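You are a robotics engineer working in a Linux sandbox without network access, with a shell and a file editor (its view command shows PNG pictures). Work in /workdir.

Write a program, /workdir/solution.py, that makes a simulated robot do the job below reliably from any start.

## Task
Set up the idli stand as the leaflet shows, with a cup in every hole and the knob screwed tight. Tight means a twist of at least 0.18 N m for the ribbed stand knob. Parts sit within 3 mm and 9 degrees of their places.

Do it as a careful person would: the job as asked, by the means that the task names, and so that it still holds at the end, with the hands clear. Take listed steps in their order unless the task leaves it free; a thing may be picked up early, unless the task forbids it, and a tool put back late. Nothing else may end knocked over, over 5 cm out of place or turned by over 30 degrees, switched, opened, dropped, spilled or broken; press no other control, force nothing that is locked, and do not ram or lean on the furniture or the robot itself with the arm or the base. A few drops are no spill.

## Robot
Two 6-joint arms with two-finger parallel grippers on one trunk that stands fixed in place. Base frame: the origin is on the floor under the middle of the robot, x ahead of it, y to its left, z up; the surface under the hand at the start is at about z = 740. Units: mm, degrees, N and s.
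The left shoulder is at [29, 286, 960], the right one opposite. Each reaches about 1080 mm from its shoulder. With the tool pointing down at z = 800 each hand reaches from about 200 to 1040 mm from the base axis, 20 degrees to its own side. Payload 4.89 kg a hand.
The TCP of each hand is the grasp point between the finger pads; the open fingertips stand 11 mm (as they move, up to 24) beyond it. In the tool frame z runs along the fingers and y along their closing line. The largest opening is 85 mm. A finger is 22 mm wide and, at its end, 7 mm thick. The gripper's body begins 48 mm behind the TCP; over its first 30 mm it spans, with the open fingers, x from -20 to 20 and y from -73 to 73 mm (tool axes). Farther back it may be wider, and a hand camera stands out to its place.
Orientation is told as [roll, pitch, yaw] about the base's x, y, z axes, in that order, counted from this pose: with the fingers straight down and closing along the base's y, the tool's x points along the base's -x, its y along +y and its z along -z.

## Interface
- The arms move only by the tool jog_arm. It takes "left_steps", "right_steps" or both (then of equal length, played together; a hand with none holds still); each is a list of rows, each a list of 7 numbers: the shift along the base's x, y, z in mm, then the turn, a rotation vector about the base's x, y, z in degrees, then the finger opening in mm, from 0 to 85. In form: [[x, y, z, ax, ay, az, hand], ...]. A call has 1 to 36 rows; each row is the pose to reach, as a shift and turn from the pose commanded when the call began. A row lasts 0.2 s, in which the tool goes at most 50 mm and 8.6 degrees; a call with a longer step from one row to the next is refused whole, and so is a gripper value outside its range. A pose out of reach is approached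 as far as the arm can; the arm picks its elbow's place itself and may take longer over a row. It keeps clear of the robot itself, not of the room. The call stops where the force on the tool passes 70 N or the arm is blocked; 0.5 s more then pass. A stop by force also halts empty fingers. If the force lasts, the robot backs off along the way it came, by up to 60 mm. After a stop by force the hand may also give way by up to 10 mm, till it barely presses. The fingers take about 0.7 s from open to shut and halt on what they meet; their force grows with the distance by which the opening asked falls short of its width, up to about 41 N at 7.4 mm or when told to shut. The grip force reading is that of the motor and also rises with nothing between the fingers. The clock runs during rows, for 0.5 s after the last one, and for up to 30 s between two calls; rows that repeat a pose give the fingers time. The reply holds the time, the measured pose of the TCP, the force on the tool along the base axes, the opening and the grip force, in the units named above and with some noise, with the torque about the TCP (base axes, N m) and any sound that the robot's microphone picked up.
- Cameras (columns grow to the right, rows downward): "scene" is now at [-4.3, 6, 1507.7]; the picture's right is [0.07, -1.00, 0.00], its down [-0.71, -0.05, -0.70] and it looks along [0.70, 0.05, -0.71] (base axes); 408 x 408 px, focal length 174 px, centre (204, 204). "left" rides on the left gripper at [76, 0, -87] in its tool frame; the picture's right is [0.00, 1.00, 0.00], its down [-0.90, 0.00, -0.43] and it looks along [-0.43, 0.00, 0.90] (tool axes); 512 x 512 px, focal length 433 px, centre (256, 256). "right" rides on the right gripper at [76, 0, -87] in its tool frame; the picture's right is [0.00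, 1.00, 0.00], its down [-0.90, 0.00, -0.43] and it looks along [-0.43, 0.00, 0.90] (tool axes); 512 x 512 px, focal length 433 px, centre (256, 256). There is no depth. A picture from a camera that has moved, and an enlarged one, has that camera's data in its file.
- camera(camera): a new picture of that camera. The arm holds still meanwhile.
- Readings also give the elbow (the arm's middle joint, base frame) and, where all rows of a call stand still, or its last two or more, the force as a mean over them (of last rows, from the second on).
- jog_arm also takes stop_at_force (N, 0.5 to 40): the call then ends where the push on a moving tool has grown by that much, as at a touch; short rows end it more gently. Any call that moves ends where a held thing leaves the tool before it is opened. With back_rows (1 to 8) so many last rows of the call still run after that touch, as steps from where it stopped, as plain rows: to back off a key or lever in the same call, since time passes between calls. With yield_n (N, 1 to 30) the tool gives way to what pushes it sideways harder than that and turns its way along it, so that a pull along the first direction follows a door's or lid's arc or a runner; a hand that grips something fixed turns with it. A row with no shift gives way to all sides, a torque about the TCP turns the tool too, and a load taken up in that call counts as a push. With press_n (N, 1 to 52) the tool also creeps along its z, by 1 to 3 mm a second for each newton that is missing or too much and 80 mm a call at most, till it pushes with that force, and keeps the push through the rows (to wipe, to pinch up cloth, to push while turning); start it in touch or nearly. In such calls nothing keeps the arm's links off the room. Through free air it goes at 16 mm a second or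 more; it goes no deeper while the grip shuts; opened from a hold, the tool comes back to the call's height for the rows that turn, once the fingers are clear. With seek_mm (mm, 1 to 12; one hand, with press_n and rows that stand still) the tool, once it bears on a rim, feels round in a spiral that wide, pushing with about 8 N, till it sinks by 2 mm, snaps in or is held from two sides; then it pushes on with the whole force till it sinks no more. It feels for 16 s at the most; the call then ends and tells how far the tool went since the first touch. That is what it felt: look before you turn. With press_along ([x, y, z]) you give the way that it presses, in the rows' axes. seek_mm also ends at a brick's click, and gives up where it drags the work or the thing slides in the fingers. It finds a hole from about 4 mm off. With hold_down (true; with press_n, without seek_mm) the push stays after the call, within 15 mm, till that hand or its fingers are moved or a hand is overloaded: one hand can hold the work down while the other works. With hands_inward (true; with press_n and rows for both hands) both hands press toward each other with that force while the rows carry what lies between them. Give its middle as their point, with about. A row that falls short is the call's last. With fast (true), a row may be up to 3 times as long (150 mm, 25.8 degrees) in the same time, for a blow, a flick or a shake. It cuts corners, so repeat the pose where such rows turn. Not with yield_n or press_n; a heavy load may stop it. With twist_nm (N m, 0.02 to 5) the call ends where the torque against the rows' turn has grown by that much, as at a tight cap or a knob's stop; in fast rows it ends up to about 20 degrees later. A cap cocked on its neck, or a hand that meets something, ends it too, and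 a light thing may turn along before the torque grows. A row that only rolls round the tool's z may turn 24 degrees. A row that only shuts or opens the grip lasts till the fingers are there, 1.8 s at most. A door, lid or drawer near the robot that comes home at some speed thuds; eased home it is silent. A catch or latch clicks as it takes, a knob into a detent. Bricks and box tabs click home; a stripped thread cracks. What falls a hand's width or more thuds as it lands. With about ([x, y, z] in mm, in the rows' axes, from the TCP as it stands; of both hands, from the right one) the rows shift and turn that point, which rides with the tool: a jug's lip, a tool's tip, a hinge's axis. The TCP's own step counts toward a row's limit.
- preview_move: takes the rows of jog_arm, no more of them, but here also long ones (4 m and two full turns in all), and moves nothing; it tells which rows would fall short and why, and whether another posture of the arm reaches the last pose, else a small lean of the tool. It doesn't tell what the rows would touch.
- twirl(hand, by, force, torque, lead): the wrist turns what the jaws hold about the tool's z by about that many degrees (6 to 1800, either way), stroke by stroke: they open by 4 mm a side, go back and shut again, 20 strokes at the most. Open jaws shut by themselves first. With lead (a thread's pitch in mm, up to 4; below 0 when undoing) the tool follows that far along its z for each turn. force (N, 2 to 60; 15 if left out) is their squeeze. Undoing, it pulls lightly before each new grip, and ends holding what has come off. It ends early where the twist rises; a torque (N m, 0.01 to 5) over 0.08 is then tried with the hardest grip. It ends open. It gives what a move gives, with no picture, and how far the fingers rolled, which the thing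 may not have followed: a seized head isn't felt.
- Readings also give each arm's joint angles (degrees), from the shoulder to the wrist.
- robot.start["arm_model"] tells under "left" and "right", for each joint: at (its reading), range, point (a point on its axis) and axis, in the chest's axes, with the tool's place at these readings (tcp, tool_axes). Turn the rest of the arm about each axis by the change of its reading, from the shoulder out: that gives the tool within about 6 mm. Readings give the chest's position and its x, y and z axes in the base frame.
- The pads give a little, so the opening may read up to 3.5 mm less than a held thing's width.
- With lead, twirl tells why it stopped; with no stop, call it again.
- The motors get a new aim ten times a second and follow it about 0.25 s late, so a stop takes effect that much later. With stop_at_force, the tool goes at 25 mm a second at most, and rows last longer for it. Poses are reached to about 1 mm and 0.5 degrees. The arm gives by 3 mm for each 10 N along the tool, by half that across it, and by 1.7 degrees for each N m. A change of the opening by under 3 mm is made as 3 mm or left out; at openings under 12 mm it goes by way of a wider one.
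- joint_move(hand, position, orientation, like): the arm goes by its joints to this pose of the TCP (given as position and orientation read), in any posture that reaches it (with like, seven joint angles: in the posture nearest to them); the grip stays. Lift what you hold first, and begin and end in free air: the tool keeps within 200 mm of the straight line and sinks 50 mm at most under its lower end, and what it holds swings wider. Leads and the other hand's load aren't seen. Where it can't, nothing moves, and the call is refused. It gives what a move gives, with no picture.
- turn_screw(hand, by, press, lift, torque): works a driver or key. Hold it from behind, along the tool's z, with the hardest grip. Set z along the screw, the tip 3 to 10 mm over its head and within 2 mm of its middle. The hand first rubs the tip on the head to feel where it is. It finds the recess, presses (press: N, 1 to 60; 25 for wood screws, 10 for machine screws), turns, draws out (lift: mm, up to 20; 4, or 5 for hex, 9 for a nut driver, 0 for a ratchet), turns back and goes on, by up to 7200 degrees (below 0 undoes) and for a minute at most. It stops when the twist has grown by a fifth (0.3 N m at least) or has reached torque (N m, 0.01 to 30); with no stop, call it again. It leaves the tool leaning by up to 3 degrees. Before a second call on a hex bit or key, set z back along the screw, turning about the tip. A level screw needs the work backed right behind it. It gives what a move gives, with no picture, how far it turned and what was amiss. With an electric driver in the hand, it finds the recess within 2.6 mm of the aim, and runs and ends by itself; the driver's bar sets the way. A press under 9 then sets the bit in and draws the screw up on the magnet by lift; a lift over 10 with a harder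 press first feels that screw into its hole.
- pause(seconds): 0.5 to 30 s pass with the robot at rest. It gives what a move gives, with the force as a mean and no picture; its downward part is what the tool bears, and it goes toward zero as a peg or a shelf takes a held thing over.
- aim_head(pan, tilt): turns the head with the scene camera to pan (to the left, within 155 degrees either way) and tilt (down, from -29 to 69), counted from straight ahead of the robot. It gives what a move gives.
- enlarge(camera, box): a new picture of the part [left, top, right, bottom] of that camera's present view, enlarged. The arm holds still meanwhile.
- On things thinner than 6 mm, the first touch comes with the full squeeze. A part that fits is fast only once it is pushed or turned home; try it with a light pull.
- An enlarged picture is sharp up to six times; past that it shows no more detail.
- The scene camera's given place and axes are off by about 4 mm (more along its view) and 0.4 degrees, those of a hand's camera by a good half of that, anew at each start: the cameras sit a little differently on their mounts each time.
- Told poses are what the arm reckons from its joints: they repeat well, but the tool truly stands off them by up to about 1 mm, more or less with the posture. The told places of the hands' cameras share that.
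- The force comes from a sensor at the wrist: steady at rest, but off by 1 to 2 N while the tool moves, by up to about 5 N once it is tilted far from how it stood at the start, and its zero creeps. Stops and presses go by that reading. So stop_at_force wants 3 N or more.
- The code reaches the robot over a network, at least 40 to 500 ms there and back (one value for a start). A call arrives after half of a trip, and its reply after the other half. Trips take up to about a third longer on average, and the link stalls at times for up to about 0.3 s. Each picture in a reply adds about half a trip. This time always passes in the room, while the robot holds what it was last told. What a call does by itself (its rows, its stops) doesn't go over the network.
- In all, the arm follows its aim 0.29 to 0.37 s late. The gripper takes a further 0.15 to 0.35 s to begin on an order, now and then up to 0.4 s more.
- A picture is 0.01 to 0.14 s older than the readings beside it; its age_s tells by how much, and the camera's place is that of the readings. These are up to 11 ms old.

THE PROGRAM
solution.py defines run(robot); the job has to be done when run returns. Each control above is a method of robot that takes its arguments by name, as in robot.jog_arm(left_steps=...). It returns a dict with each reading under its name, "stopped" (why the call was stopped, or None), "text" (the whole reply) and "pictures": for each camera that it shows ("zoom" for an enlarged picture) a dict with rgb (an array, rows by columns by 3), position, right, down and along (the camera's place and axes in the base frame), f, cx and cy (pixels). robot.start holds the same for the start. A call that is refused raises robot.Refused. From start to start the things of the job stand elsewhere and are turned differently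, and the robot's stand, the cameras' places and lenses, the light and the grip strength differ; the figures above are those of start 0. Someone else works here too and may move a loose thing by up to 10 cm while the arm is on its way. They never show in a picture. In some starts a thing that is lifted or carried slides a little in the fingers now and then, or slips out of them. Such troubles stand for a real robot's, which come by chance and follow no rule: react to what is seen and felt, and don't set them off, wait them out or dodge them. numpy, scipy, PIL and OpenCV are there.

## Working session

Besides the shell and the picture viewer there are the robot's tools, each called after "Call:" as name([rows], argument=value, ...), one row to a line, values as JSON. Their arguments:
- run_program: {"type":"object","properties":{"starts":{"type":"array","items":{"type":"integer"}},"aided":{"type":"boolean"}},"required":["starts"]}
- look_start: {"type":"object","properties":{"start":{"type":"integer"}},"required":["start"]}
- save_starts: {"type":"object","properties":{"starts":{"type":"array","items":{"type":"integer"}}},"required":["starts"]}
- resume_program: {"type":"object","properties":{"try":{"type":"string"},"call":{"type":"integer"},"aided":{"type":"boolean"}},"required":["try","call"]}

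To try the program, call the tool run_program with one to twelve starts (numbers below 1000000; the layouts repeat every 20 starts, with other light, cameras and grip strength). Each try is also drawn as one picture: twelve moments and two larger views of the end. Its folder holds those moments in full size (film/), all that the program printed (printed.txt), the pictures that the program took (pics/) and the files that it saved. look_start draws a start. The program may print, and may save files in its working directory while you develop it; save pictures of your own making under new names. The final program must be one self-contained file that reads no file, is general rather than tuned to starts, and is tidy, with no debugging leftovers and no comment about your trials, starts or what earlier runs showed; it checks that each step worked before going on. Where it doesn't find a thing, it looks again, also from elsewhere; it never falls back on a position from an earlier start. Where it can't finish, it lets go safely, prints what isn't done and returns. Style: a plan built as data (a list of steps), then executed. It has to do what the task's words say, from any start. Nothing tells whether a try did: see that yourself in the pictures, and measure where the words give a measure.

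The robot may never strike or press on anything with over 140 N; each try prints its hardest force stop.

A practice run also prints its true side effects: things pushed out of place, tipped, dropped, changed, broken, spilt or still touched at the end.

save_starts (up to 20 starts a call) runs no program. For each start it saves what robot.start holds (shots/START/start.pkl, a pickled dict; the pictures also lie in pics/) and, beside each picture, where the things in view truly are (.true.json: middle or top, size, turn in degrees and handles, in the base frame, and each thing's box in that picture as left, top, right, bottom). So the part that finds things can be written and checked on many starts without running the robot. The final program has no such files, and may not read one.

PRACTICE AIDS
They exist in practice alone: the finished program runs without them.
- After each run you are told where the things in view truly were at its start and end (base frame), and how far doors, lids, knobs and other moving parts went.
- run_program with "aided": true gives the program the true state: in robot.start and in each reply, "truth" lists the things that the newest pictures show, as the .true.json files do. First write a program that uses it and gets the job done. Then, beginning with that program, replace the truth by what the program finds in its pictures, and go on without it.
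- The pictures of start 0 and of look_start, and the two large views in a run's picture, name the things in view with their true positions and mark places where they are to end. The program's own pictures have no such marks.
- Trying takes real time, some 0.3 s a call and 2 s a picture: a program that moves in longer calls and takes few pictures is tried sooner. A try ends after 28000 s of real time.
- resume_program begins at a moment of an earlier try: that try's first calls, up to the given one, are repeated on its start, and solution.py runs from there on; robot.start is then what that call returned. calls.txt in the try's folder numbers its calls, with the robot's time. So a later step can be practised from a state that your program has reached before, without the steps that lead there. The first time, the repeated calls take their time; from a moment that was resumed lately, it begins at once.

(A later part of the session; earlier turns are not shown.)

Call:
run_program(starts=[93,88,82], aided=true)

```text
start 93: the program ran to its end; ended at 2197 s after 813 calls; force stops 0; side effects: none; picture: runs/029_start93/film.png
truly, at the start (base frame, mm): idli stand foot middle [681.0, 169.0, 821.0], turned -98.0 degrees; black spacer middle [785.0, 572.0, 756.0], turned -168.0 degrees; four-hole steamer plate middle [621.0, 535.0, 755.0], turned -90.0 degrees; idli cup middle [602.0, 2.0, 757.0], turned -90.0 degrees; idli cup middle [602.0, -84.0, 757.0], turned -90.0 degrees; idli cup middle [602.0, -170.0, 757.0], turned -90.0 degrees; idli cup middle [602.0, -256.0, 757.0], turned -90.0 degrees; black spacer middle [939.0, 388.0, 752.0], turned 92.0 degrees; four-hole steamer plate middle [621.0, 351.0, 755.0], turned -90.0 degrees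; idli cup middle [688.0, 2.0, 757.0], turned -90.0 degrees; idli cup middle [688.0, -84.0, 757.0], turned -90.0 degrees; idli cup middle [688.0, -170.0, 757.0], turned -90.0 degrees; idli cup middle [688.0, -256.0, 757.0], turned -90.0 degrees; black spacer middle [808.0, 469.0, 756.0], turned -111.0 degrees; four-hole steamer plate middle [805.0, 351.0, 755.0], turned -90.0 degrees; idli cup middle [797.0, 16.0, 757.0], turned 160.0 degrees
truly, at the end (base frame, mm): idli stand foot middle [682.0, 169.0, 821.0], turned -98.0 degrees; black spacer middle [682.0, 169.0, 764.0], turned 161.0 degrees; four-hole steamer plate middle [682.0, 169.0, 833.0], turned -98.0 degrees; idli cup middle [645.0, 141.0, 874.0], turned -78.0 degrees; idli cup middle [654.0, 206.0, 874.0], turned -107.0 degrees; black spacer middle [682.0, 169.0, 856.0], turned 95.0 degrees; four-hole steamer plate middle [682.0, 169.0, 787.0], turned -97.0 degrees; idli cup middle [720.0, 198.0, 874.0], turned -78.0 degrees; idli cup middle [644.0, 141.0, 828.0], turned -78.0 degrees; idli cup middle [646.0, 140.0, 782.0], turned -56.0 degrees; black spacer middle [682.0, 169.0, 810.0], turned -159.0 degrees; four-hole steamer plate middle [682.0, 169.0, 879.0], turned -98.0 degrees; idli cup middle [653.0, 207.0, 828.0], turned 142.0 degrees; idli cup middle [711.0, 132.0, 874.0], turned 5.0 degrees; idli cup middle [654.0, 206.0, 782.0], turned 156.0 degrees; ribbed stand knob middle [682.0, 169.0, 906.0], turned 152.0 degrees
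slide spacer 1 down the rod: TEST refusal
slide plate 1 down the rod: TEST refusal
set cup 1 into plate 1: TEST refusal
set cup 4 into plate 1: the fingers did not close on the cup
set cup 4 into plate 1: TEST refusal
slide spacer 2 down the rod: TEST refusal
slide plate 2 down the rod: TEST refusal
set the knob on the rod's thread: TEST refusal
The knob holds a twist of 0.33 N m.
The idli stand is set up.

start 88: the program ran to its end; ended at 2155 s after 770 calls; force stops 0; side effects: none; picture: runs/029_start88/film.png
truly, at the start (base frame, mm): idli stand foot middle [827.0, 61.0, 821.0], turned 129.0 degrees; black spacer middle [799.0, 426.0, 756.0], turned -110.0 degrees; four-hole steamer plate middle [671.0, 435.0, 755.0], turned -90.0 degrees; idli cup middle [646.0, -100.0, 757.0], turned -93.0 degrees; idli cup middle [642.0, -186.0, 757.0], turned -93.0 degrees; idli cup middle [637.0, -272.0, 757.0], turned -93.0 degrees; idli cup middle [633.0, -358.0, 757.0], turned -93.0 degrees; black spacer middle [844.0, 360.0, 756.0], turned 9.0 degrees; four-hole steamer plate middle [671.0, 251.0, 755.0], turned -90.0 degrees; idli cup middle [732.0, -105.0, 757.0], turned -93.0 degrees; idli cup middle [727.0, -191.0, 757.0], turned -93.0 degrees; idli cup middle [706.0, -284.0, 757.0], turned -94.0 degrees; idli cup middle [718.0, -362.0, 757.0], turned -93.0 degrees; four-hole steamer plate middle [855.0, 251.0, 755.0], turned -90.0 degrees; idli cup middle [816.0, -88.0, 757.0], turned 7.0 degrees; idli cup middle [813.0, -195.0, 757.0], turned -93.0 degrees
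truly, at the end (base frame, mm): idli stand foot middle [827.0, 61.0, 821.0], turned 128.0 degrees; black spacer middle [828.0, 60.0, 764.0], turned -142.0 degrees; four-hole steamer plate middle [828.0, 61.0, 787.0], turned -142.0 degrees; idli cup middle [781.0, 67.0, 874.0], turned -45.0 degrees; idli cup middle [781.0, 67.0, 828.0], turned -35.0 degrees; black spacer middle [827.0, 61.0, 856.0], turned -15.0 degrees; four-hole steamer plate middle [827.0, 61.0, 833.0], turned -52.0 degrees; idli cup middle [822.0, 15.0, 874.0], turned -15.0 degrees; idli cup middle [833.0, 108.0, 874.0], turned -5.0 degrees; idli cup middle [833.0, 108.0, 828.0], turned 53.0 degrees; four-hole steamer plate middle [827.0, 61.0, 879.0], turned -142.0 degrees; idli cup middle [874.0, 56.0, 874.0], turned 4.0 degrees; idli cup middle [782.0, 66.0, 782.0], turned -32.0 degrees; ribbed stand knob middle [827.0, 61.0, 906.0], turned -43.0 degrees
slide spacer 1 down the rod: TEST refusal
slide plate 1 down the rod: TEST refusal
set cup 1 into plate 1: TEST refusal
set cup 4 into plate 1: TEST refusal
slide spacer 2 down the rod: TEST refusal
slide plate 2 down the rod: TEST refusal
set the knob on the rod's thread: TEST refusal
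The knob holds a twist of 0.34 N m.
The idli stand is set up.

start 82: the program ran to its end; ended at 2084 s after 798 calls; force stops 0; side effects: none; picture: runs/029_start82/film.png
truly, at the start (base frame, mm): idli stand foot middle [697.0, 223.0, 821.0], turned -83.0 degrees; black spacer middle [786.0, 617.0, 756.0], turned -86.0 degrees; four-hole steamer plate middle [621.0, 585.0, 755.0], turned -90.0 degrees; idli cup middle [593.0, 56.0, 757.0], turned -86.0 degrees; idli cup middle [599.0, -29.0, 757.0], turned -86.0 degrees; idli cup middle [605.0, -115.0, 757.0], turned -86.0 degrees; idli cup middle [610.0, -201.0, 757.0], turned -86.0 degrees; black spacer middle [921.0, 511.0, 752.0], turned -151.0 degrees; four-hole steamer plate middle [621.0, 401.0, 755.0], turned -90.0 degrees; idli cup middle [679.0, 62.0, 757.0], turned -86.0 degrees; idli cup middle [720.0, -31.0, 757.0], turned -28.0 degrees; idli cup middle [690.0, -110.0, 757.0], turned -86.0 degrees; idli cup middle [696.0, -195.0, 757.0], turned -86.0 degrees; four-hole steamer plate middle [812.0, 392.0, 755.0], turned -6.0 degrees; idli cup middle [759.0, 77.0, 757.0], turned -53.0 degrees; idli cup middle [853.0, -119.0, 755.0], turned 150.0 degrees
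truly, at the end (base frame, mm): idli stand foot middle [628.0, 227.0, 821.0], turned -83.0 degrees; black spacer middle [629.0, 227.0, 764.0], turned -121.0 degrees; four-hole steamer plate middle [628.0, 227.0, 833.0], turned -82.0 degrees; idli cup middle [600.0, 191.0, 874.0], turned 122.0 degrees; idli cup middle [591.0, 256.0, 874.0], turned -88.0 degrees; black spacer middle [628.0, 227.0, 856.0], turned -145.0 degrees; four-hole steamer plate middle [628.0, 227.0, 787.0], turned -83.0 degrees; idli cup middle [657.0, 264.0, 874.0], turned -79.0 degrees; idli cup middle [590.0, 256.0, 828.0], turned -30.0 degrees; idli cup middle [665.0, 199.0, 874.0], turned -131.0 degrees; four-hole steamer plate middle [628.0, 227.0, 879.0], turned 7.0 degrees; idli cup middle [600.0, 190.0, 828.0], turned -24.0 degrees; idli cup middle [600.0, 191.0, 782.0], turned -39.0 degrees; ribbed stand knob middle [628.0, 227.0, 906.0], turned 146.0 degrees; tier tray middle [713.0, 493.0, 747.0], turned -90.0 degrees
slide spacer 1 down the rod: the stand is not where it was
slide spacer 1 down the rod: TEST refusal
slide plate 1 down the rod: TEST refusal
set cup 1 into plate 1: TEST refusal
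set cup 4 into plate 1: TEST refusal
slide spacer 2 down the rod: TEST refusal
slide plate 2 down the rod: TEST refusal
set the knob on the rod's thread: TEST refusal
The knob holds a twist of 0.30 N m.
The idli stand is set up.
```

```bash
cd /workdir && cat dev/build.sh && dev/build.sh final; wc -l solution.py; diff solution.py dev/final_solution.py.txt && echo same; awk 'length>120' solution.py | wc -l; grep -n -i -E "debug|truth|open\(|imwrite|\.save\(|pickle" solution.py; python3 -m py_compile solution.py && echo ok
```

```text
#!/bin/bash
cd /workdir
if [ "$1" = final ]; then cat dev/p[0-9]_*.py > solution.py; else cat dev/p[0-9]_*.py dev/debug.py > solution.py; fi
python3 -m py_compile solution.py && wc -l solution.py; rm -rf __pycache__
1587 solution.py
1587 solution.py
same
0
ok
```

```bash
cd /workdir && rm -rf __pycache__ && sed -n 1,560p solution.py
```

```text
"""Sets up the idli stand as its leaflet shows: three tiers of spacer, plate and four cups, then the knob.

Every part is found by fitting its known outline to camera pictures, is measured again in the fingers, and is
carried all the way to its seat. Lengths are in mm, angles in degrees, forces in N, torques in N m.
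"""
from collections import Counter
from copy import copy
from dataclasses import dataclass, replace
from itertools import product

import cv2
import numpy as np
from scipy import ndimage
from scipy.spatial.transform import Rotation

# ---------------------------------------------------------------------------------------------- geometry

UP = np.array([0.0, 0.0, 1.0])


class Trouble(Exception):
    """Something did not go as it should."""


def unit(vectors):
    return vectors / np.maximum(np.linalg.norm(vectors, axis=-1, keepdims=True), 1e-9)


def dot(a, b):
    return np.einsum("...i,...i", a, b)


def turn(axis, degrees):
    return Rotation.from_euler(axis, degrees, degrees=True).as_matrix()


def rotvec(rot):
    return Rotation.from_matrix(rot).as_rotvec(degrees=True)


def wrap(degrees, period=360.0):
    return (degrees + period / 2) % period - period / 2


def bearing(vector):
    return np.degrees(np.arctan2(vector[1], vector[0]))


def apart(a, b):
    """The level distance between two points."""
    return float(np.hypot(a[0] - b[0], a[1] - b[1]))


def circle(count):
    angle = (np.arange(count) + 0.5) * 2 * np.pi / max(count, 1)
    return np.column_stack([np.cos(angle), np.sin(angle), 0 * angle])


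def slab(start, way, low, high):
    """Where lines enter and leave the layer between two values."""
    way = np.where(np.abs(way) < 1e-9, 1e-9, way)
    first, second = (low - start) / way, (high - start) / way
    return np.minimum(first, second), np.maximum(first, second)


def stacked(rows):
    return tuple(np.vstack(column) for column in zip(*rows))


@dataclass(eq=False)
class Pose:
    pos: np.ndarray
    rot: np.ndarray

    @property
    def yaw(self):
        return bearing(self.rot[:, 0])

    @property
    def tilt(self):
        return np.degrees(np.arccos(np.clip(self.rot[2, 2], -1, 1)))

    def local(self, points):
        return (points - self.pos) @ self.rot

    def world(self, points):
        return self.pos + np.asarray(points) @ self.rot.T

    def shifted(self, shift):
        return replace(self, pos=self.pos + shift)

    def spun(self, degrees):
        return replace(self, rot=self.rot @ turn("z", degrees))

    def tipped(self, spin, point):
        """Turned about a point by a rotation vector."""
        rot = Rotation.from_rotvec(spin, degrees=True).as_matrix()
        return replace(self, pos=point + rot @ (self.pos - point), rot=rot @ self.rot)

    def carry(self, other):
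        """A thing that is given in this frame, in the world."""
        return replace(other, pos=self.world(other.pos), rot=self.rot @ other.rot)

    def relative(self, other):
        """A thing that is given in the world, in this frame."""
        return replace(other, pos=self.local(other.pos), rot=self.rot.T @ other.rot)

    def inverse(self):
        return Pose(-self.pos @ self.rot, self.rot.T)


# ---------------------------------------------------------------------------------------------- the kit

TABLE = 740.0
TRAY = TABLE + 4.0
WORK_AREA = ((330.0, 1150.0), (-600.0, 800.0))

HEIGHT = {"foot": 163.0, "spacer": 24.0, "plate": 22.0, "cup": 26.0, "knob": 32.0}
RADIUS = {"foot": 62.0, "spacer": 11.5, "plate": 76.0, "cup": 26.0, "knob": 15.0}
FOOT_SEAT = 12.0
ROD_SHOULDER = 142.3
ROD_CORNERS = 4.0 * np.sqrt(2) * circle(4)
CUP_SINK, KNOB_SINK = 7.0, 5.0
PITCH = 1.0
HOLES = 47.0 * circle(4)
VENTS = [radius * turn("z", angle)[:, 0] for angle in (0, 90, 180, 270) for radius in (52, 60, 68)]


@dataclass(frozen=True)
class Drum:
    """A cylinder in a part's frame; `edges` names what shows of it: top, bottom, wall."""
    radius: float
    bottom: float
    top: float
    edges: str = "tbw"
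    centre: tuple = (0.0, 0.0)
    hollow: bool = False


SHAPES = {
    "foot": [Drum(62, 0, 6, "t"), Drum(4, 6, ROD_SHOULDER, ""), Drum(2.9, 146, 162, "w")],
    "spacer": [Drum(11.45, 0.4, 23.6), Drum(6.6, 23.9, 24, "t", hollow=True)],
    "plate": [Drum(75, 0, 3, "tb"), Drum(10.8, 6, 20.9, "tw")]
    + [Drum(22.5, 0, 3, "tb", tuple(centre[:2]), True) for centre in HOLES]
    + [Drum(2, 0, 3, "t", tuple(centre[:2]), True) for centre in VENTS],
    "cup": [Drum(26.5, 11.4, 26), Drum(25, 11.9, 26, "tb", hollow=True), Drum(20.7, 10.7, 10.8, "t", hollow=True),
            Drum(21, 7, 10, ""), Drum(16, 0, 7, "")],
    "knob": [Drum(15, 19, 31), Drum(9, 7, 19, "w"), Drum(10.9, 0, 5, "bw")],
}


@dataclass(eq=False)
class Part(Pose):
    """A part at a pose: `pos` is the middle of its underside, the z of `rot` its axis."""
    kind: str
    score: float = 0.0

    @classmethod
    def upright(cls, kind, pos, yaw=0.0):
        return cls(np.array(pos, float), turn("z", yaw), kind)

    @property
    def middle(self):
        return self.world(UP * HEIGHT[self.kind] / 2)

    def solids(self):
        return [drum for drum in SHAPES[self.kind] if not drum.hollow]

    def skin(self):
        """Points on the part's rims and on its thin walls, to keep clear of."""
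        rings = [drum.radius * circle(int(1.2 * drum.radius) + 3) + height * UP for drum in self.solids()
                 for height in np.linspace(drum.bottom, drum.top, 2 + int((drum.top - drum.bottom) / 10))]
        return self.world(np.vstack(rings))

    def distance(self, points):
        """How far the points lie from the part; below 0 inside it."""
        local = self.local(points)
        radial, height = np.hypot(local[:, 0], local[:, 1]), local[:, 2]
        beyond = np.array([[radial - d.radius, np.maximum(d.bottom - height, height - d.top)] for d in self.solids()])
        return (np.linalg.norm(np.maximum(beyond, 0), axis=1) + np.minimum(beyond.max(1), 0)).min(0)

    def hides(self, points, eye):
        """Which of the points the part hides from the eye."""
        start = self.local(points)
        way = self.local(eye) - start
        square = dot(way[:, :2], way[:, :2]) + 1e-9
        closest = -dot(way[:, :2], start[:, :2]) / square
        passing = dot(start[:, :2], start[:, :2]) / square - closest ** 2
        hidden = np.zeros(len(points), bool)
        for drum in self.solids():
            enter, leave = slab(start[:, 2], way[:, 2], drum.bottom + 0.05, drum.top - 0.05)
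            half = np.sqrt(np.maximum((drum.radius - 0.1) ** 2 / square - passing, 0))
            enter = np.maximum(np.maximum(enter, closest - half), 0)
            leave = np.minimum(np.minimum(leave, closest + half), 1)
            hit = np.flatnonzero(leave > enter)
            for hole in SHAPES[self.kind]:
                if hole.hollow and hole.bottom <= drum.bottom and hole.radius > 5 and len(hit):
                    ends = start[hit, :2] + np.stack([enter[hit], leave[hit]])[..., None] * way[hit, :2] - hole.centre
                    hit = hit[np.maximum(*dot(ends, ends)) > (hole.radius + 0.1) ** 2]
            hidden[hit] = True
        return hidden

    def outline(self, eye, spacing):
        """Points on the part's edges as the eye sees them, with their tangents and outward directions."""
        seen_from = self.local(eye)
        reach = np.hypot(*seen_from[:2])
        rows = []
        for drum in SHAPES[self.kind]:
            out = circle(int(min(2 * np.pi * drum.radius / spacing, 96)))
            for letter, height in (("t", drum.top), ("b", drum.bottom)):
                if letter in drum.edges and len(out) >= 6:
                    rim = [*drum.centre, height] + drum.radius * out
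                    rows.append((rim, np.cross(UP, out), -out if drum.hollow else out))
            if "w" in drum.edges and reach > 2 * drum.radius:
                heights = np.arange(drum.bottom + spacing / 2, drum.top, spacing)[:, None]
                for side in (-1, 1):
                    out = turn("z", bearing(seen_from) + side * np.degrees(np.arccos(drum.radius / reach)))[:, 0]
                    rows.append((drum.radius * out + heights * UP, UP + 0 * heights, out + 0 * heights))
        points, along, out = stacked(rows)
        return self.world(points), along @ self.rot.T, out @ self.rot.T


@dataclass(eq=False)
class Stand(Part):
    """The foot, turned as its square rod is, and the parts on it in its own frame."""
    load: tuple = ()

    def members(self):
        return [Part(self.pos, self.rot, "foot")] + [self.carry(part) for part in self.load]

    def skin(self):
        corners = self.world(ROD_CORNERS[:, None] + np.linspace(FOOT_SEAT, ROD_SHOULDER, 14)[:, None] * UP)
        return np.vstack([*corners, *(part.skin() for part in self.members())])

    def distance(self, points):
        return np.min([part.distance(points) for part in self.members()], 0)

    def hides(self, points, eye):
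        hidden = np.zeros(len(points), bool)
        for part in reversed(self.members()):
            hidden[~hidden] = part.hides(points[~hidden], eye)
        return hidden

    def outline(self, eye, spacing):
        rows = [part.outline(eye, spacing) for part in self.members()]
        heights = np.arange(FOOT_SEAT + 4, ROD_SHOULDER - 2, spacing)[:, None]
        across = unit(np.cross(UP, eye - self.pos))
        corners = ROD_CORNERS @ self.rot.T
        for out in (across, -across):
            corner = corners[(corners @ out).argmax()]
            rows.append((self.pos + corner + heights * UP, UP + 0 * heights, out + 0 * heights))
        for first, second in zip(corners, np.roll(corners, 1, 0)):
            if unit(first + second) @ unit((eye - self.pos) * [1, 1, 0]) > 0.3:
                edge = self.pos + ROD_SHOULDER * UP + np.linspace(first, second, 2 + int(12 / spacing))[1:-1]
                rows.append((edge, unit(second - first) + 0 * edge, UP + 0 * edge))
        return stacked(rows)


class Leaflet(Part):
    """The leaflet on its prop, a wedge: `pos` is the middle of its lower edge, and it leans back along its x."""
    HALF_WIDTH, LENGTH, DEPTH = 210.0, 300.0, 195.0
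    SLOPE = turn("y", 29)[:, 2]

    def skin(self):
        top = self.LENGTH * self.SLOPE
        ridge = np.vstack([np.linspace(0, 1, 21)[:, None] * top, np.linspace(top, [self.DEPTH, 0, 0], 18)])
        ribs = [ridge + [0, y, 0] for y in np.linspace(-self.HALF_WIDTH, self.HALF_WIDTH, 22)]
        ends = [ridge * [1, 1, share] + [0, side * self.HALF_WIDTH, 0]
                for share in (0.2, 0.4, 0.6, 0.8) for side in (-1, 1)]
        return self.world(np.vstack(ribs + ends))

    def hides(self, points, eye):
        start = self.local(points)
        way = self.local(eye) - start
        front = np.array([-self.SLOPE[2], 0.0, self.SLOPE[0]])
        enter, leave = zip(slab(start @ front, way @ front, -1e4, -1), slab(start[:, 0], way[:, 0], 0, self.DEPTH),
                           slab(start[:, 1], way[:, 1], -self.HALF_WIDTH, self.HALF_WIDTH),
                           slab(start[:, 2], way[:, 2], 0, self.LENGTH * self.SLOPE[2]))
        return np.minimum(np.min(leave, 0), 1) > np.maximum(np.max(enter, 0), 0)

    def outline(self, eye, spacing):
        across = np.array([0.0, 1.0, 0.0])
        lower = np.linspace(-self.HALF_WIDTH, self.HALF_WIDTH, 30)[:, None]
        upright = np.linspace(5, 130, 12)[:, None]
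        rows = [(lower * across, across + 0 * lower, -self.SLOPE + 0 * lower)]
        for out in (across, -across):
            rows.append((upright * self.SLOPE + self.HALF_WIDTH * out, self.SLOPE + 0 * upright, out + 0 * upright))
        points, along, out = stacked(rows)
        return self.world(points), along @ self.rot.T, out @ self.rot.T


# ---------------------------------------------------------------------------------------------- seeing

SHADE = {"plate": "pale", "cup": "pale", "spacer": "dark", "knob": "dark"}
LEAST_MATCH = {"leaflet": 0.4, "foot": 0.2, "plate": 0.36, "cup": 0.32, "spacer": 0.3, "knob": 0.3}
CLEAR_MATCH = 0.47
# What to look for from afar: the kinds, and the radius, height and blur of the ring that they show as.
RINGS = ((("plate",), 76, 7, 2.5), (("cup",), 26, 28, 2.5), (("spacer", "knob"), 13, 14, 4.0))


def camera_pose(picture):
    axes = np.column_stack([picture[name] for name in ("right", "down", "along")])
    return Pose(np.array(picture["position"], float), Rotation.from_matrix(axes).as_matrix())


def enlarge(robot, name, camera, point, radius):
    """A new picture of what lies within a radius of a point, from the named camera at its present pose."""
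    lens = robot.start["pictures"][name]
    size, local = len(lens["rgb"]), camera.local(point)
    half = int(np.clip(lens["f"] * radius / local[2], size / 10, size / 2))
    middle = np.clip(size / 2 + lens["f"] * local[:2] / local[2], half, size - half).astype(int)
    box = [int(value) for value in (*(middle - half), *(middle + half))]
    return robot.enlarge(camera=name, box=box)["pictures"]["zoom"]


class View:
    """A picture with its camera's pose, corrected by `mount`, and the things that stand in the camera's way."""

    def __init__(self, picture, mount=np.zeros(6), screens=()):
        camera = camera_pose(picture)
        self.eye = camera.world(mount[:3])
        self.axes = camera.rot @ Rotation.from_rotvec(mount[3:]).as_matrix()
        self.f = float(picture["f"])
        self.centre = np.array([picture["cx"], picture["cy"]], float) - 0.5
        self.rgb = np.asarray(picture["rgb"], np.float32)
        self.smooth = cv2.GaussianBlur(self.rgb, (0, 0), 0.7)
        self.screens = list(screens)
        self.tones = {}

    def behind(self, *screens):
        """This view with more things in the camera's way."""
        view = copy(self)
        view.screens = self.screens + list(screens)
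        return view

    def tone(self, shade, blur):
        """The picture's smoothed logarithm: in colour, or high where it is pale or where it is dark."""
        level = int(np.clip(round(np.log(max(blur, 0.1) / 0.7) / np.log(1.4)), 0, 9))
        if (shade, level) not in self.tones:
            low, high = self.rgb.min(2), self.rgb.max(2)
            image = {"colour": self.rgb, "pale": low, "dark": 2 * high - low}[shade]
            image = np.log(image + 25) * (-1 if shade == "dark" else 1)
            self.tones[shade, level] = cv2.GaussianBlur(image, (0, 0), 0.7 * 1.4 ** level)
        return self.tones[shade, level]

    def project(self, points):
        local = (points - self.eye) @ self.axes
        return self.centre + self.f * local[..., :2] / np.maximum(local[..., 2:], 1.0)

    def scale(self, point):
        """Pixels per millimetre at a point."""
        return self.f / max((point - self.eye) @ self.axes[:, 2], 30.0)

    def sight(self, point):
        """Axes whose z runs from the camera to a point."""
        along = unit(point - self.eye)
        down = unit(np.cross(along, self.axes[:, 0]))
        return np.column_stack([np.cross(down, along), down, along])

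    def shows(self, points, *more_screens):
        pixels = self.project(points)
        shown = ((pixels > 2) & (pixels < np.array(self.rgb.shape[1::-1]) - 3)).all(-1)
        for screen in (*self.screens, *more_screens):
            shown[shown] = ~screen.hides(points[shown], self.eye)
        return shown

    def edges(self, part, spacing=1.0):
        """The part's edge points that are in view, and their outward normals in the picture."""
        points, along, out = part.outline(self.eye, np.clip(3.0 / self.scale(part.pos), spacing, 8.0))
        shown = self.shows(points, part)
        points, along, out = points[shown], along[shown], out[shown]
        pixels = self.project(points)
        normal = unit(self.project(points + 0.1 * along) - pixels)[:, ::-1] * [1, -1]
        normal[((self.project(points + 0.1 * out) - pixels) * normal).sum(1) < 0] *= -1
        return points, normal


def sample(image, pixels):
    flat = pixels.reshape(-1, pixels.shape[-2], 2).astype(np.float32, copy=False)
    values = cv2.remap(image, flat, None, cv2.INTER_LINEAR, borderMode=cv2.BORDER_REPLICATE)
    return values.reshape(pixels.shape[:-1] + image.shape[2:])


def contrast(view, points, normal, blur, shade):
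    """How clearly the picture has an edge with the given normal at each point, from -1 to 1."""
    pixels, tone = view.project(points).astype(np.float32), view.tone(shade, blur)
    gaps = ((0.6 + 1.2 * blur) * np.array([normal, normal[:, ::-1] * [1, -1]])).astype(np.float32)
    across, along = (sample(tone, pixels - gap) - sample(tone, pixels + gap) for gap in gaps)
    if shade == "colour":
        across, along = np.sqrt(dot(across, across) / 3), np.sqrt(dot(along, along) / 3)
    return (across - np.abs(along)) / (np.abs(across) + np.abs(along) + 0.12)


def match(view, part, slack=0.5, shade="colour"):
    """How well the picture shows the part at this pose, give or take `slack`."""
    points, normal = view.edges(part)
    if len(points) < 12:
        return 0.0
    return float(contrast(view, points, normal, slack * view.scale(part.pos) / 2, shade).mean())


def search(views, part, span, frame=np.eye(3), shade="colour", coarsest=8.0):
    """The part at its best shift within a box of half-widths `span` in the frame's axes, coarse to fine."""
    span = np.asarray(span, float)
    while span.max() > 0.8:
        step = min(span.max() / (8 if np.count_nonzero(span) < 3 else 4), coarsest)
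        grid = np.meshgrid(*[np.arange(-round(s / step), round(s / step) + 1) * step for s in span])
        shifts = np.stack(grid, -1).reshape(-1, 3) @ frame.T
        scores = -0.02 * np.linalg.norm(shifts, axis=1) / span.max()
        for view in views:
            points, normal = view.edges(part, max(2.0, step))
            if len(points) >= 4:
                blur = 0.55 * step * view.scale(part.pos)
                scores += contrast(view, points + shifts[:, None], normal, blur, shade).mean(1)
        part = part.shifted(shifts[scores.argmax()])
        span = np.minimum(span, 1.5 * step)
    return part


def search_in_sight(view, part, across, along):
    """The part at its best shift across the line of sight and along it, where a shift shows far less."""
    cell = max(1.2, RADIUS[part.kind] / 40)
    rough = search([view], part, (across, across, along / 4), view.sight(part.middle) * [1, 1, 4], coarsest=cell)
    frame = view.sight(rough.middle)
    rough = rough.shifted(frame[:, 2] * ((part.pos - rough.pos) @ frame[:, 2]))
    return search([view], rough, (1.3 * cell, 1.3 * cell, along / 4), frame * [1, 1, 4], coarsest=cell / 3)


def best_turn(views, part, angles, slack, shade="colour"):
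    """The part turned about its axis by the best of the angles."""
    return max((part.spun(angle) for angle in angles),
               key=lambda p: sum(match(view, p, slack, shade) for view in views))


def nearest_edges(view, pixels, normal, reach):
    """For each edge point, the offset along its normal to the likeliest edge in the picture, and a weight."""
    steps = np.arange(-np.ceil(2 * reach) - 4, np.ceil(2 * reach) + 5) * 0.5
    line = pixels[:, None] + steps[:, None] * normal[:, None]
    side = normal[:, None, ::-1] * [1, -1]
    profile = sum(sample(view.smooth, line + k * side) for k in (-1, 0, 1)) / 3
    profile /= profile.mean(1, keepdims=True) + 25
    slope = np.sqrt(((profile[:, 2:] - profile[:, :-2]) ** 2).mean(2))
    left, mid, right, steps = slope[:, :-2], slope[:, 1:-1], slope[:, 2:], steps[2:-2]
    merit = np.sqrt(mid) * ((mid >= left) & (mid > right)) * np.exp(-0.5 * (steps / (0.7 * reach)) ** 2)
    pick = np.arange(len(pixels)), merit.argmax(1)
    left, mid, right = left[pick], mid[pick], right[pick]
    offset = steps[pick[1]] + 0.25 * np.clip((right - left) / np.maximum(2 * mid - left - right, 1e-6), -1, 1)
    return offset, mid / (mid + 0.03) * (merit[pick] > 0)


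def edge_equations(view, part, reach):
    """The part's edge points, their motion in the picture per mm, the motion wanted, and a weight."""
    points, normal = view.edges(part)
    if len(points) < 4:
        return np.zeros((0, 3)), np.zeros((0, 3)), np.zeros(0), np.zeros(0)
    pixels, scale = view.project(points), view.scale(part.pos)
    reach = max(1.5, reach * scale)
    offset, weight = nearest_edges(view, pixels, normal, reach)
    pull = np.stack([((view.project(points + 0.01 * e) - pixels) * normal).sum(1) / 0.01 for e in np.eye(3)], 1)
    return points, pull, offset, weight / (1 + (offset / (0.4 * reach)) ** 2) / (1 + 0.15 * scale)


def refine(views, part, doubt, frame=np.eye(3)):
    """The part fitted to the pictures' edges. `doubt` bounds its shift and its turn, in the frame's axes."""
    doubt = np.concatenate([doubt[:3], np.radians(doubt[3:])])
    change, fitted = np.zeros(6), part
    for reach in (2.0, 1.5, 1.0, 0.7, 0.5, 0.5):
        matrix, wanted = np.eye(6), -change
        for view in views:
            points, pull, offset, weight = edge_equations(view, fitted, reach)
            rows = np.hstack([pull @ frame, np.cross(points - fitted.pos, pull) @ frame]) * doubt * weight[:, None]
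            matrix, wanted = matrix + rows.T @ rows, wanted + rows.T @ (offset * weight)
        change = change + np.linalg.solve(matrix, wanted)
        shift, spin = (change * doubt).reshape(2, 3) @ frame.T
        fitted = replace(part, pos=part.pos + shift, rot=Rotation.from_rotvec(spin).as_matrix() @ part.rot)
    return replace(fitted, score=max(match(view, fitted) for view in views))


def is_seen(part):
    return part.score >= LEAST_MATCH[part.kind]


def settle(view, part, doubt, frame):
    """The part refined for as long as its fit is unclear and still gets better."""
    part = refine([view], part, doubt, frame)
    while part.score < CLEAR_MATCH and (better := refine([view], part, doubt, frame)).score > part.score + 0.015:
        part = better
    return part


def fit_among(view, expected, variants, span, doubt, frame=np.eye(3)):
    """The part as expected, unless one of the variants, searched for within `span`, fits the picture clearly better."""
    found = settle(view, expected, doubt, frame)
    if found.score < CLEAR_MATCH:
        rough = sorted((search_in_sight(view, variant, span, 10) for variant in variants),
                       key=lambda p: -match(view, p, 1.5))
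        best = max((settle(view, guess, doubt, frame) for guess in rough[:4]), key=lambda part: part.score)
        if best.score > found.score + 0.04:
            return best
    return found


def tilted(part, most):
    """The part at the tilts, up to `most`, that it may have when it rests on an edge."""
    angles = (3, 6, 9) if part.kind == "plate" else (4.5, 9, 18, 27)
    rings = [angle * circle(6 * max(count, 1))
             for count, angle in enumerate(angles, part.kind == "plate") if angle <= most]
    return [part.tipped(spin, part.world(HEIGHT[part.kind] * UP)) for spin in np.vstack([0 * UP, *rings])]


def locate(view, part, span):
    """A resting part fitted to a close picture, from a guess that is good to `span`."""
    spin = 3 * (part.kind == "plate")
    part = search_in_sight(view, part, span, 10)
    if spin:
        part = search_in_sight(view, best_turn([view], part, range(-45, 45, 3), 2.0), 6, 10)
    level = refine([view], part, (3, 3, 3, 0, 0, spin))
    leaning = level
    for most, span in ((27, 8), (5, 4)):
        leaning = fit_among(view, leaning, tilted(leaning, most), span, (3, 3, 3, 3, 3, spin))
    return leaning if leaning.score > level.score + 0.04 else level


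def on_tray(view, part):
    """Whether the green tray, rather than the brown table, shows round a part."""
    ring = part.middle + (RADIUS[part.kind] + 9) * circle(32)
    ring[:, 2] = TRAY
    ring = ring[view.shows(ring, part)]
    if len(ring) < 4:
        return True
    red, green, _ = sample(view.tone("colour", 1.0), view.project(ring)).T
    return np.median(green - red) > -0.05


def round_spots(view, shade, radius, height, blur, cell=2.5):
    """Places in the work area where the picture shows something round of this size and shade, likeliest first."""
    x, y = np.meshgrid(*[np.arange(low, high, cell) for low, high in WORK_AREA], indexing="ij")
    points = np.stack([x, y, np.full_like(x, TABLE + height)], -1)
    shown = view.shows(points[::2, ::2].reshape(-1, 3)).reshape(x[::2, ::2].shape).repeat(2, 0).repeat(2, 1)
    if not shown.any():
        return []
    flat = sample(view.tone(shade, view.scale(points[shown].mean(0))), view.project(points))
    slope = np.stack([ndimage.gaussian_filter(flat, blur / cell, order) for order in ((1, 0), (0, 1))]) * blur / cell
    slope *= shown / (np.hypot(*slope) + 0.06)
    half = int(radius / cell) + 2
    offsets = np.mgrid[-half:half + 1, -half:half + 1]
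    ring = np.exp(-(np.hypot(*offsets) - radius / cell) ** 2)
    inward = (-offsets / np.maximum(np.hypot(*offsets), 1) * ring / ring.sum()).astype(np.float32)
    score = sum(cv2.filter2D(g, -1, k, borderType=cv2.BORDER_CONSTANT) for g, k in zip(slope, inward))
    peaks = (score == ndimage.maximum_filter(score, int(1.2 * radius / cell))) & (score > 0.3) & shown
    return [np.array([*point[:2], TRAY]) for point in points[peaks][np.argsort(-score[peaks])]]


def resting(view, kind, spot):
    """A part of this kind fitted near a spot, standing on what its surroundings show."""
    span = 16 if SHADE[kind] == "dark" else 6
    part = search([view], Part.upright(kind, spot), (span, span, 0), shade=SHADE[kind])
    if kind == "plate":
        part = best_turn([view], part, range(-45, 45, 4), 4.0, "pale")
    level = TRAY if on_tray(view, part) else TABLE
```

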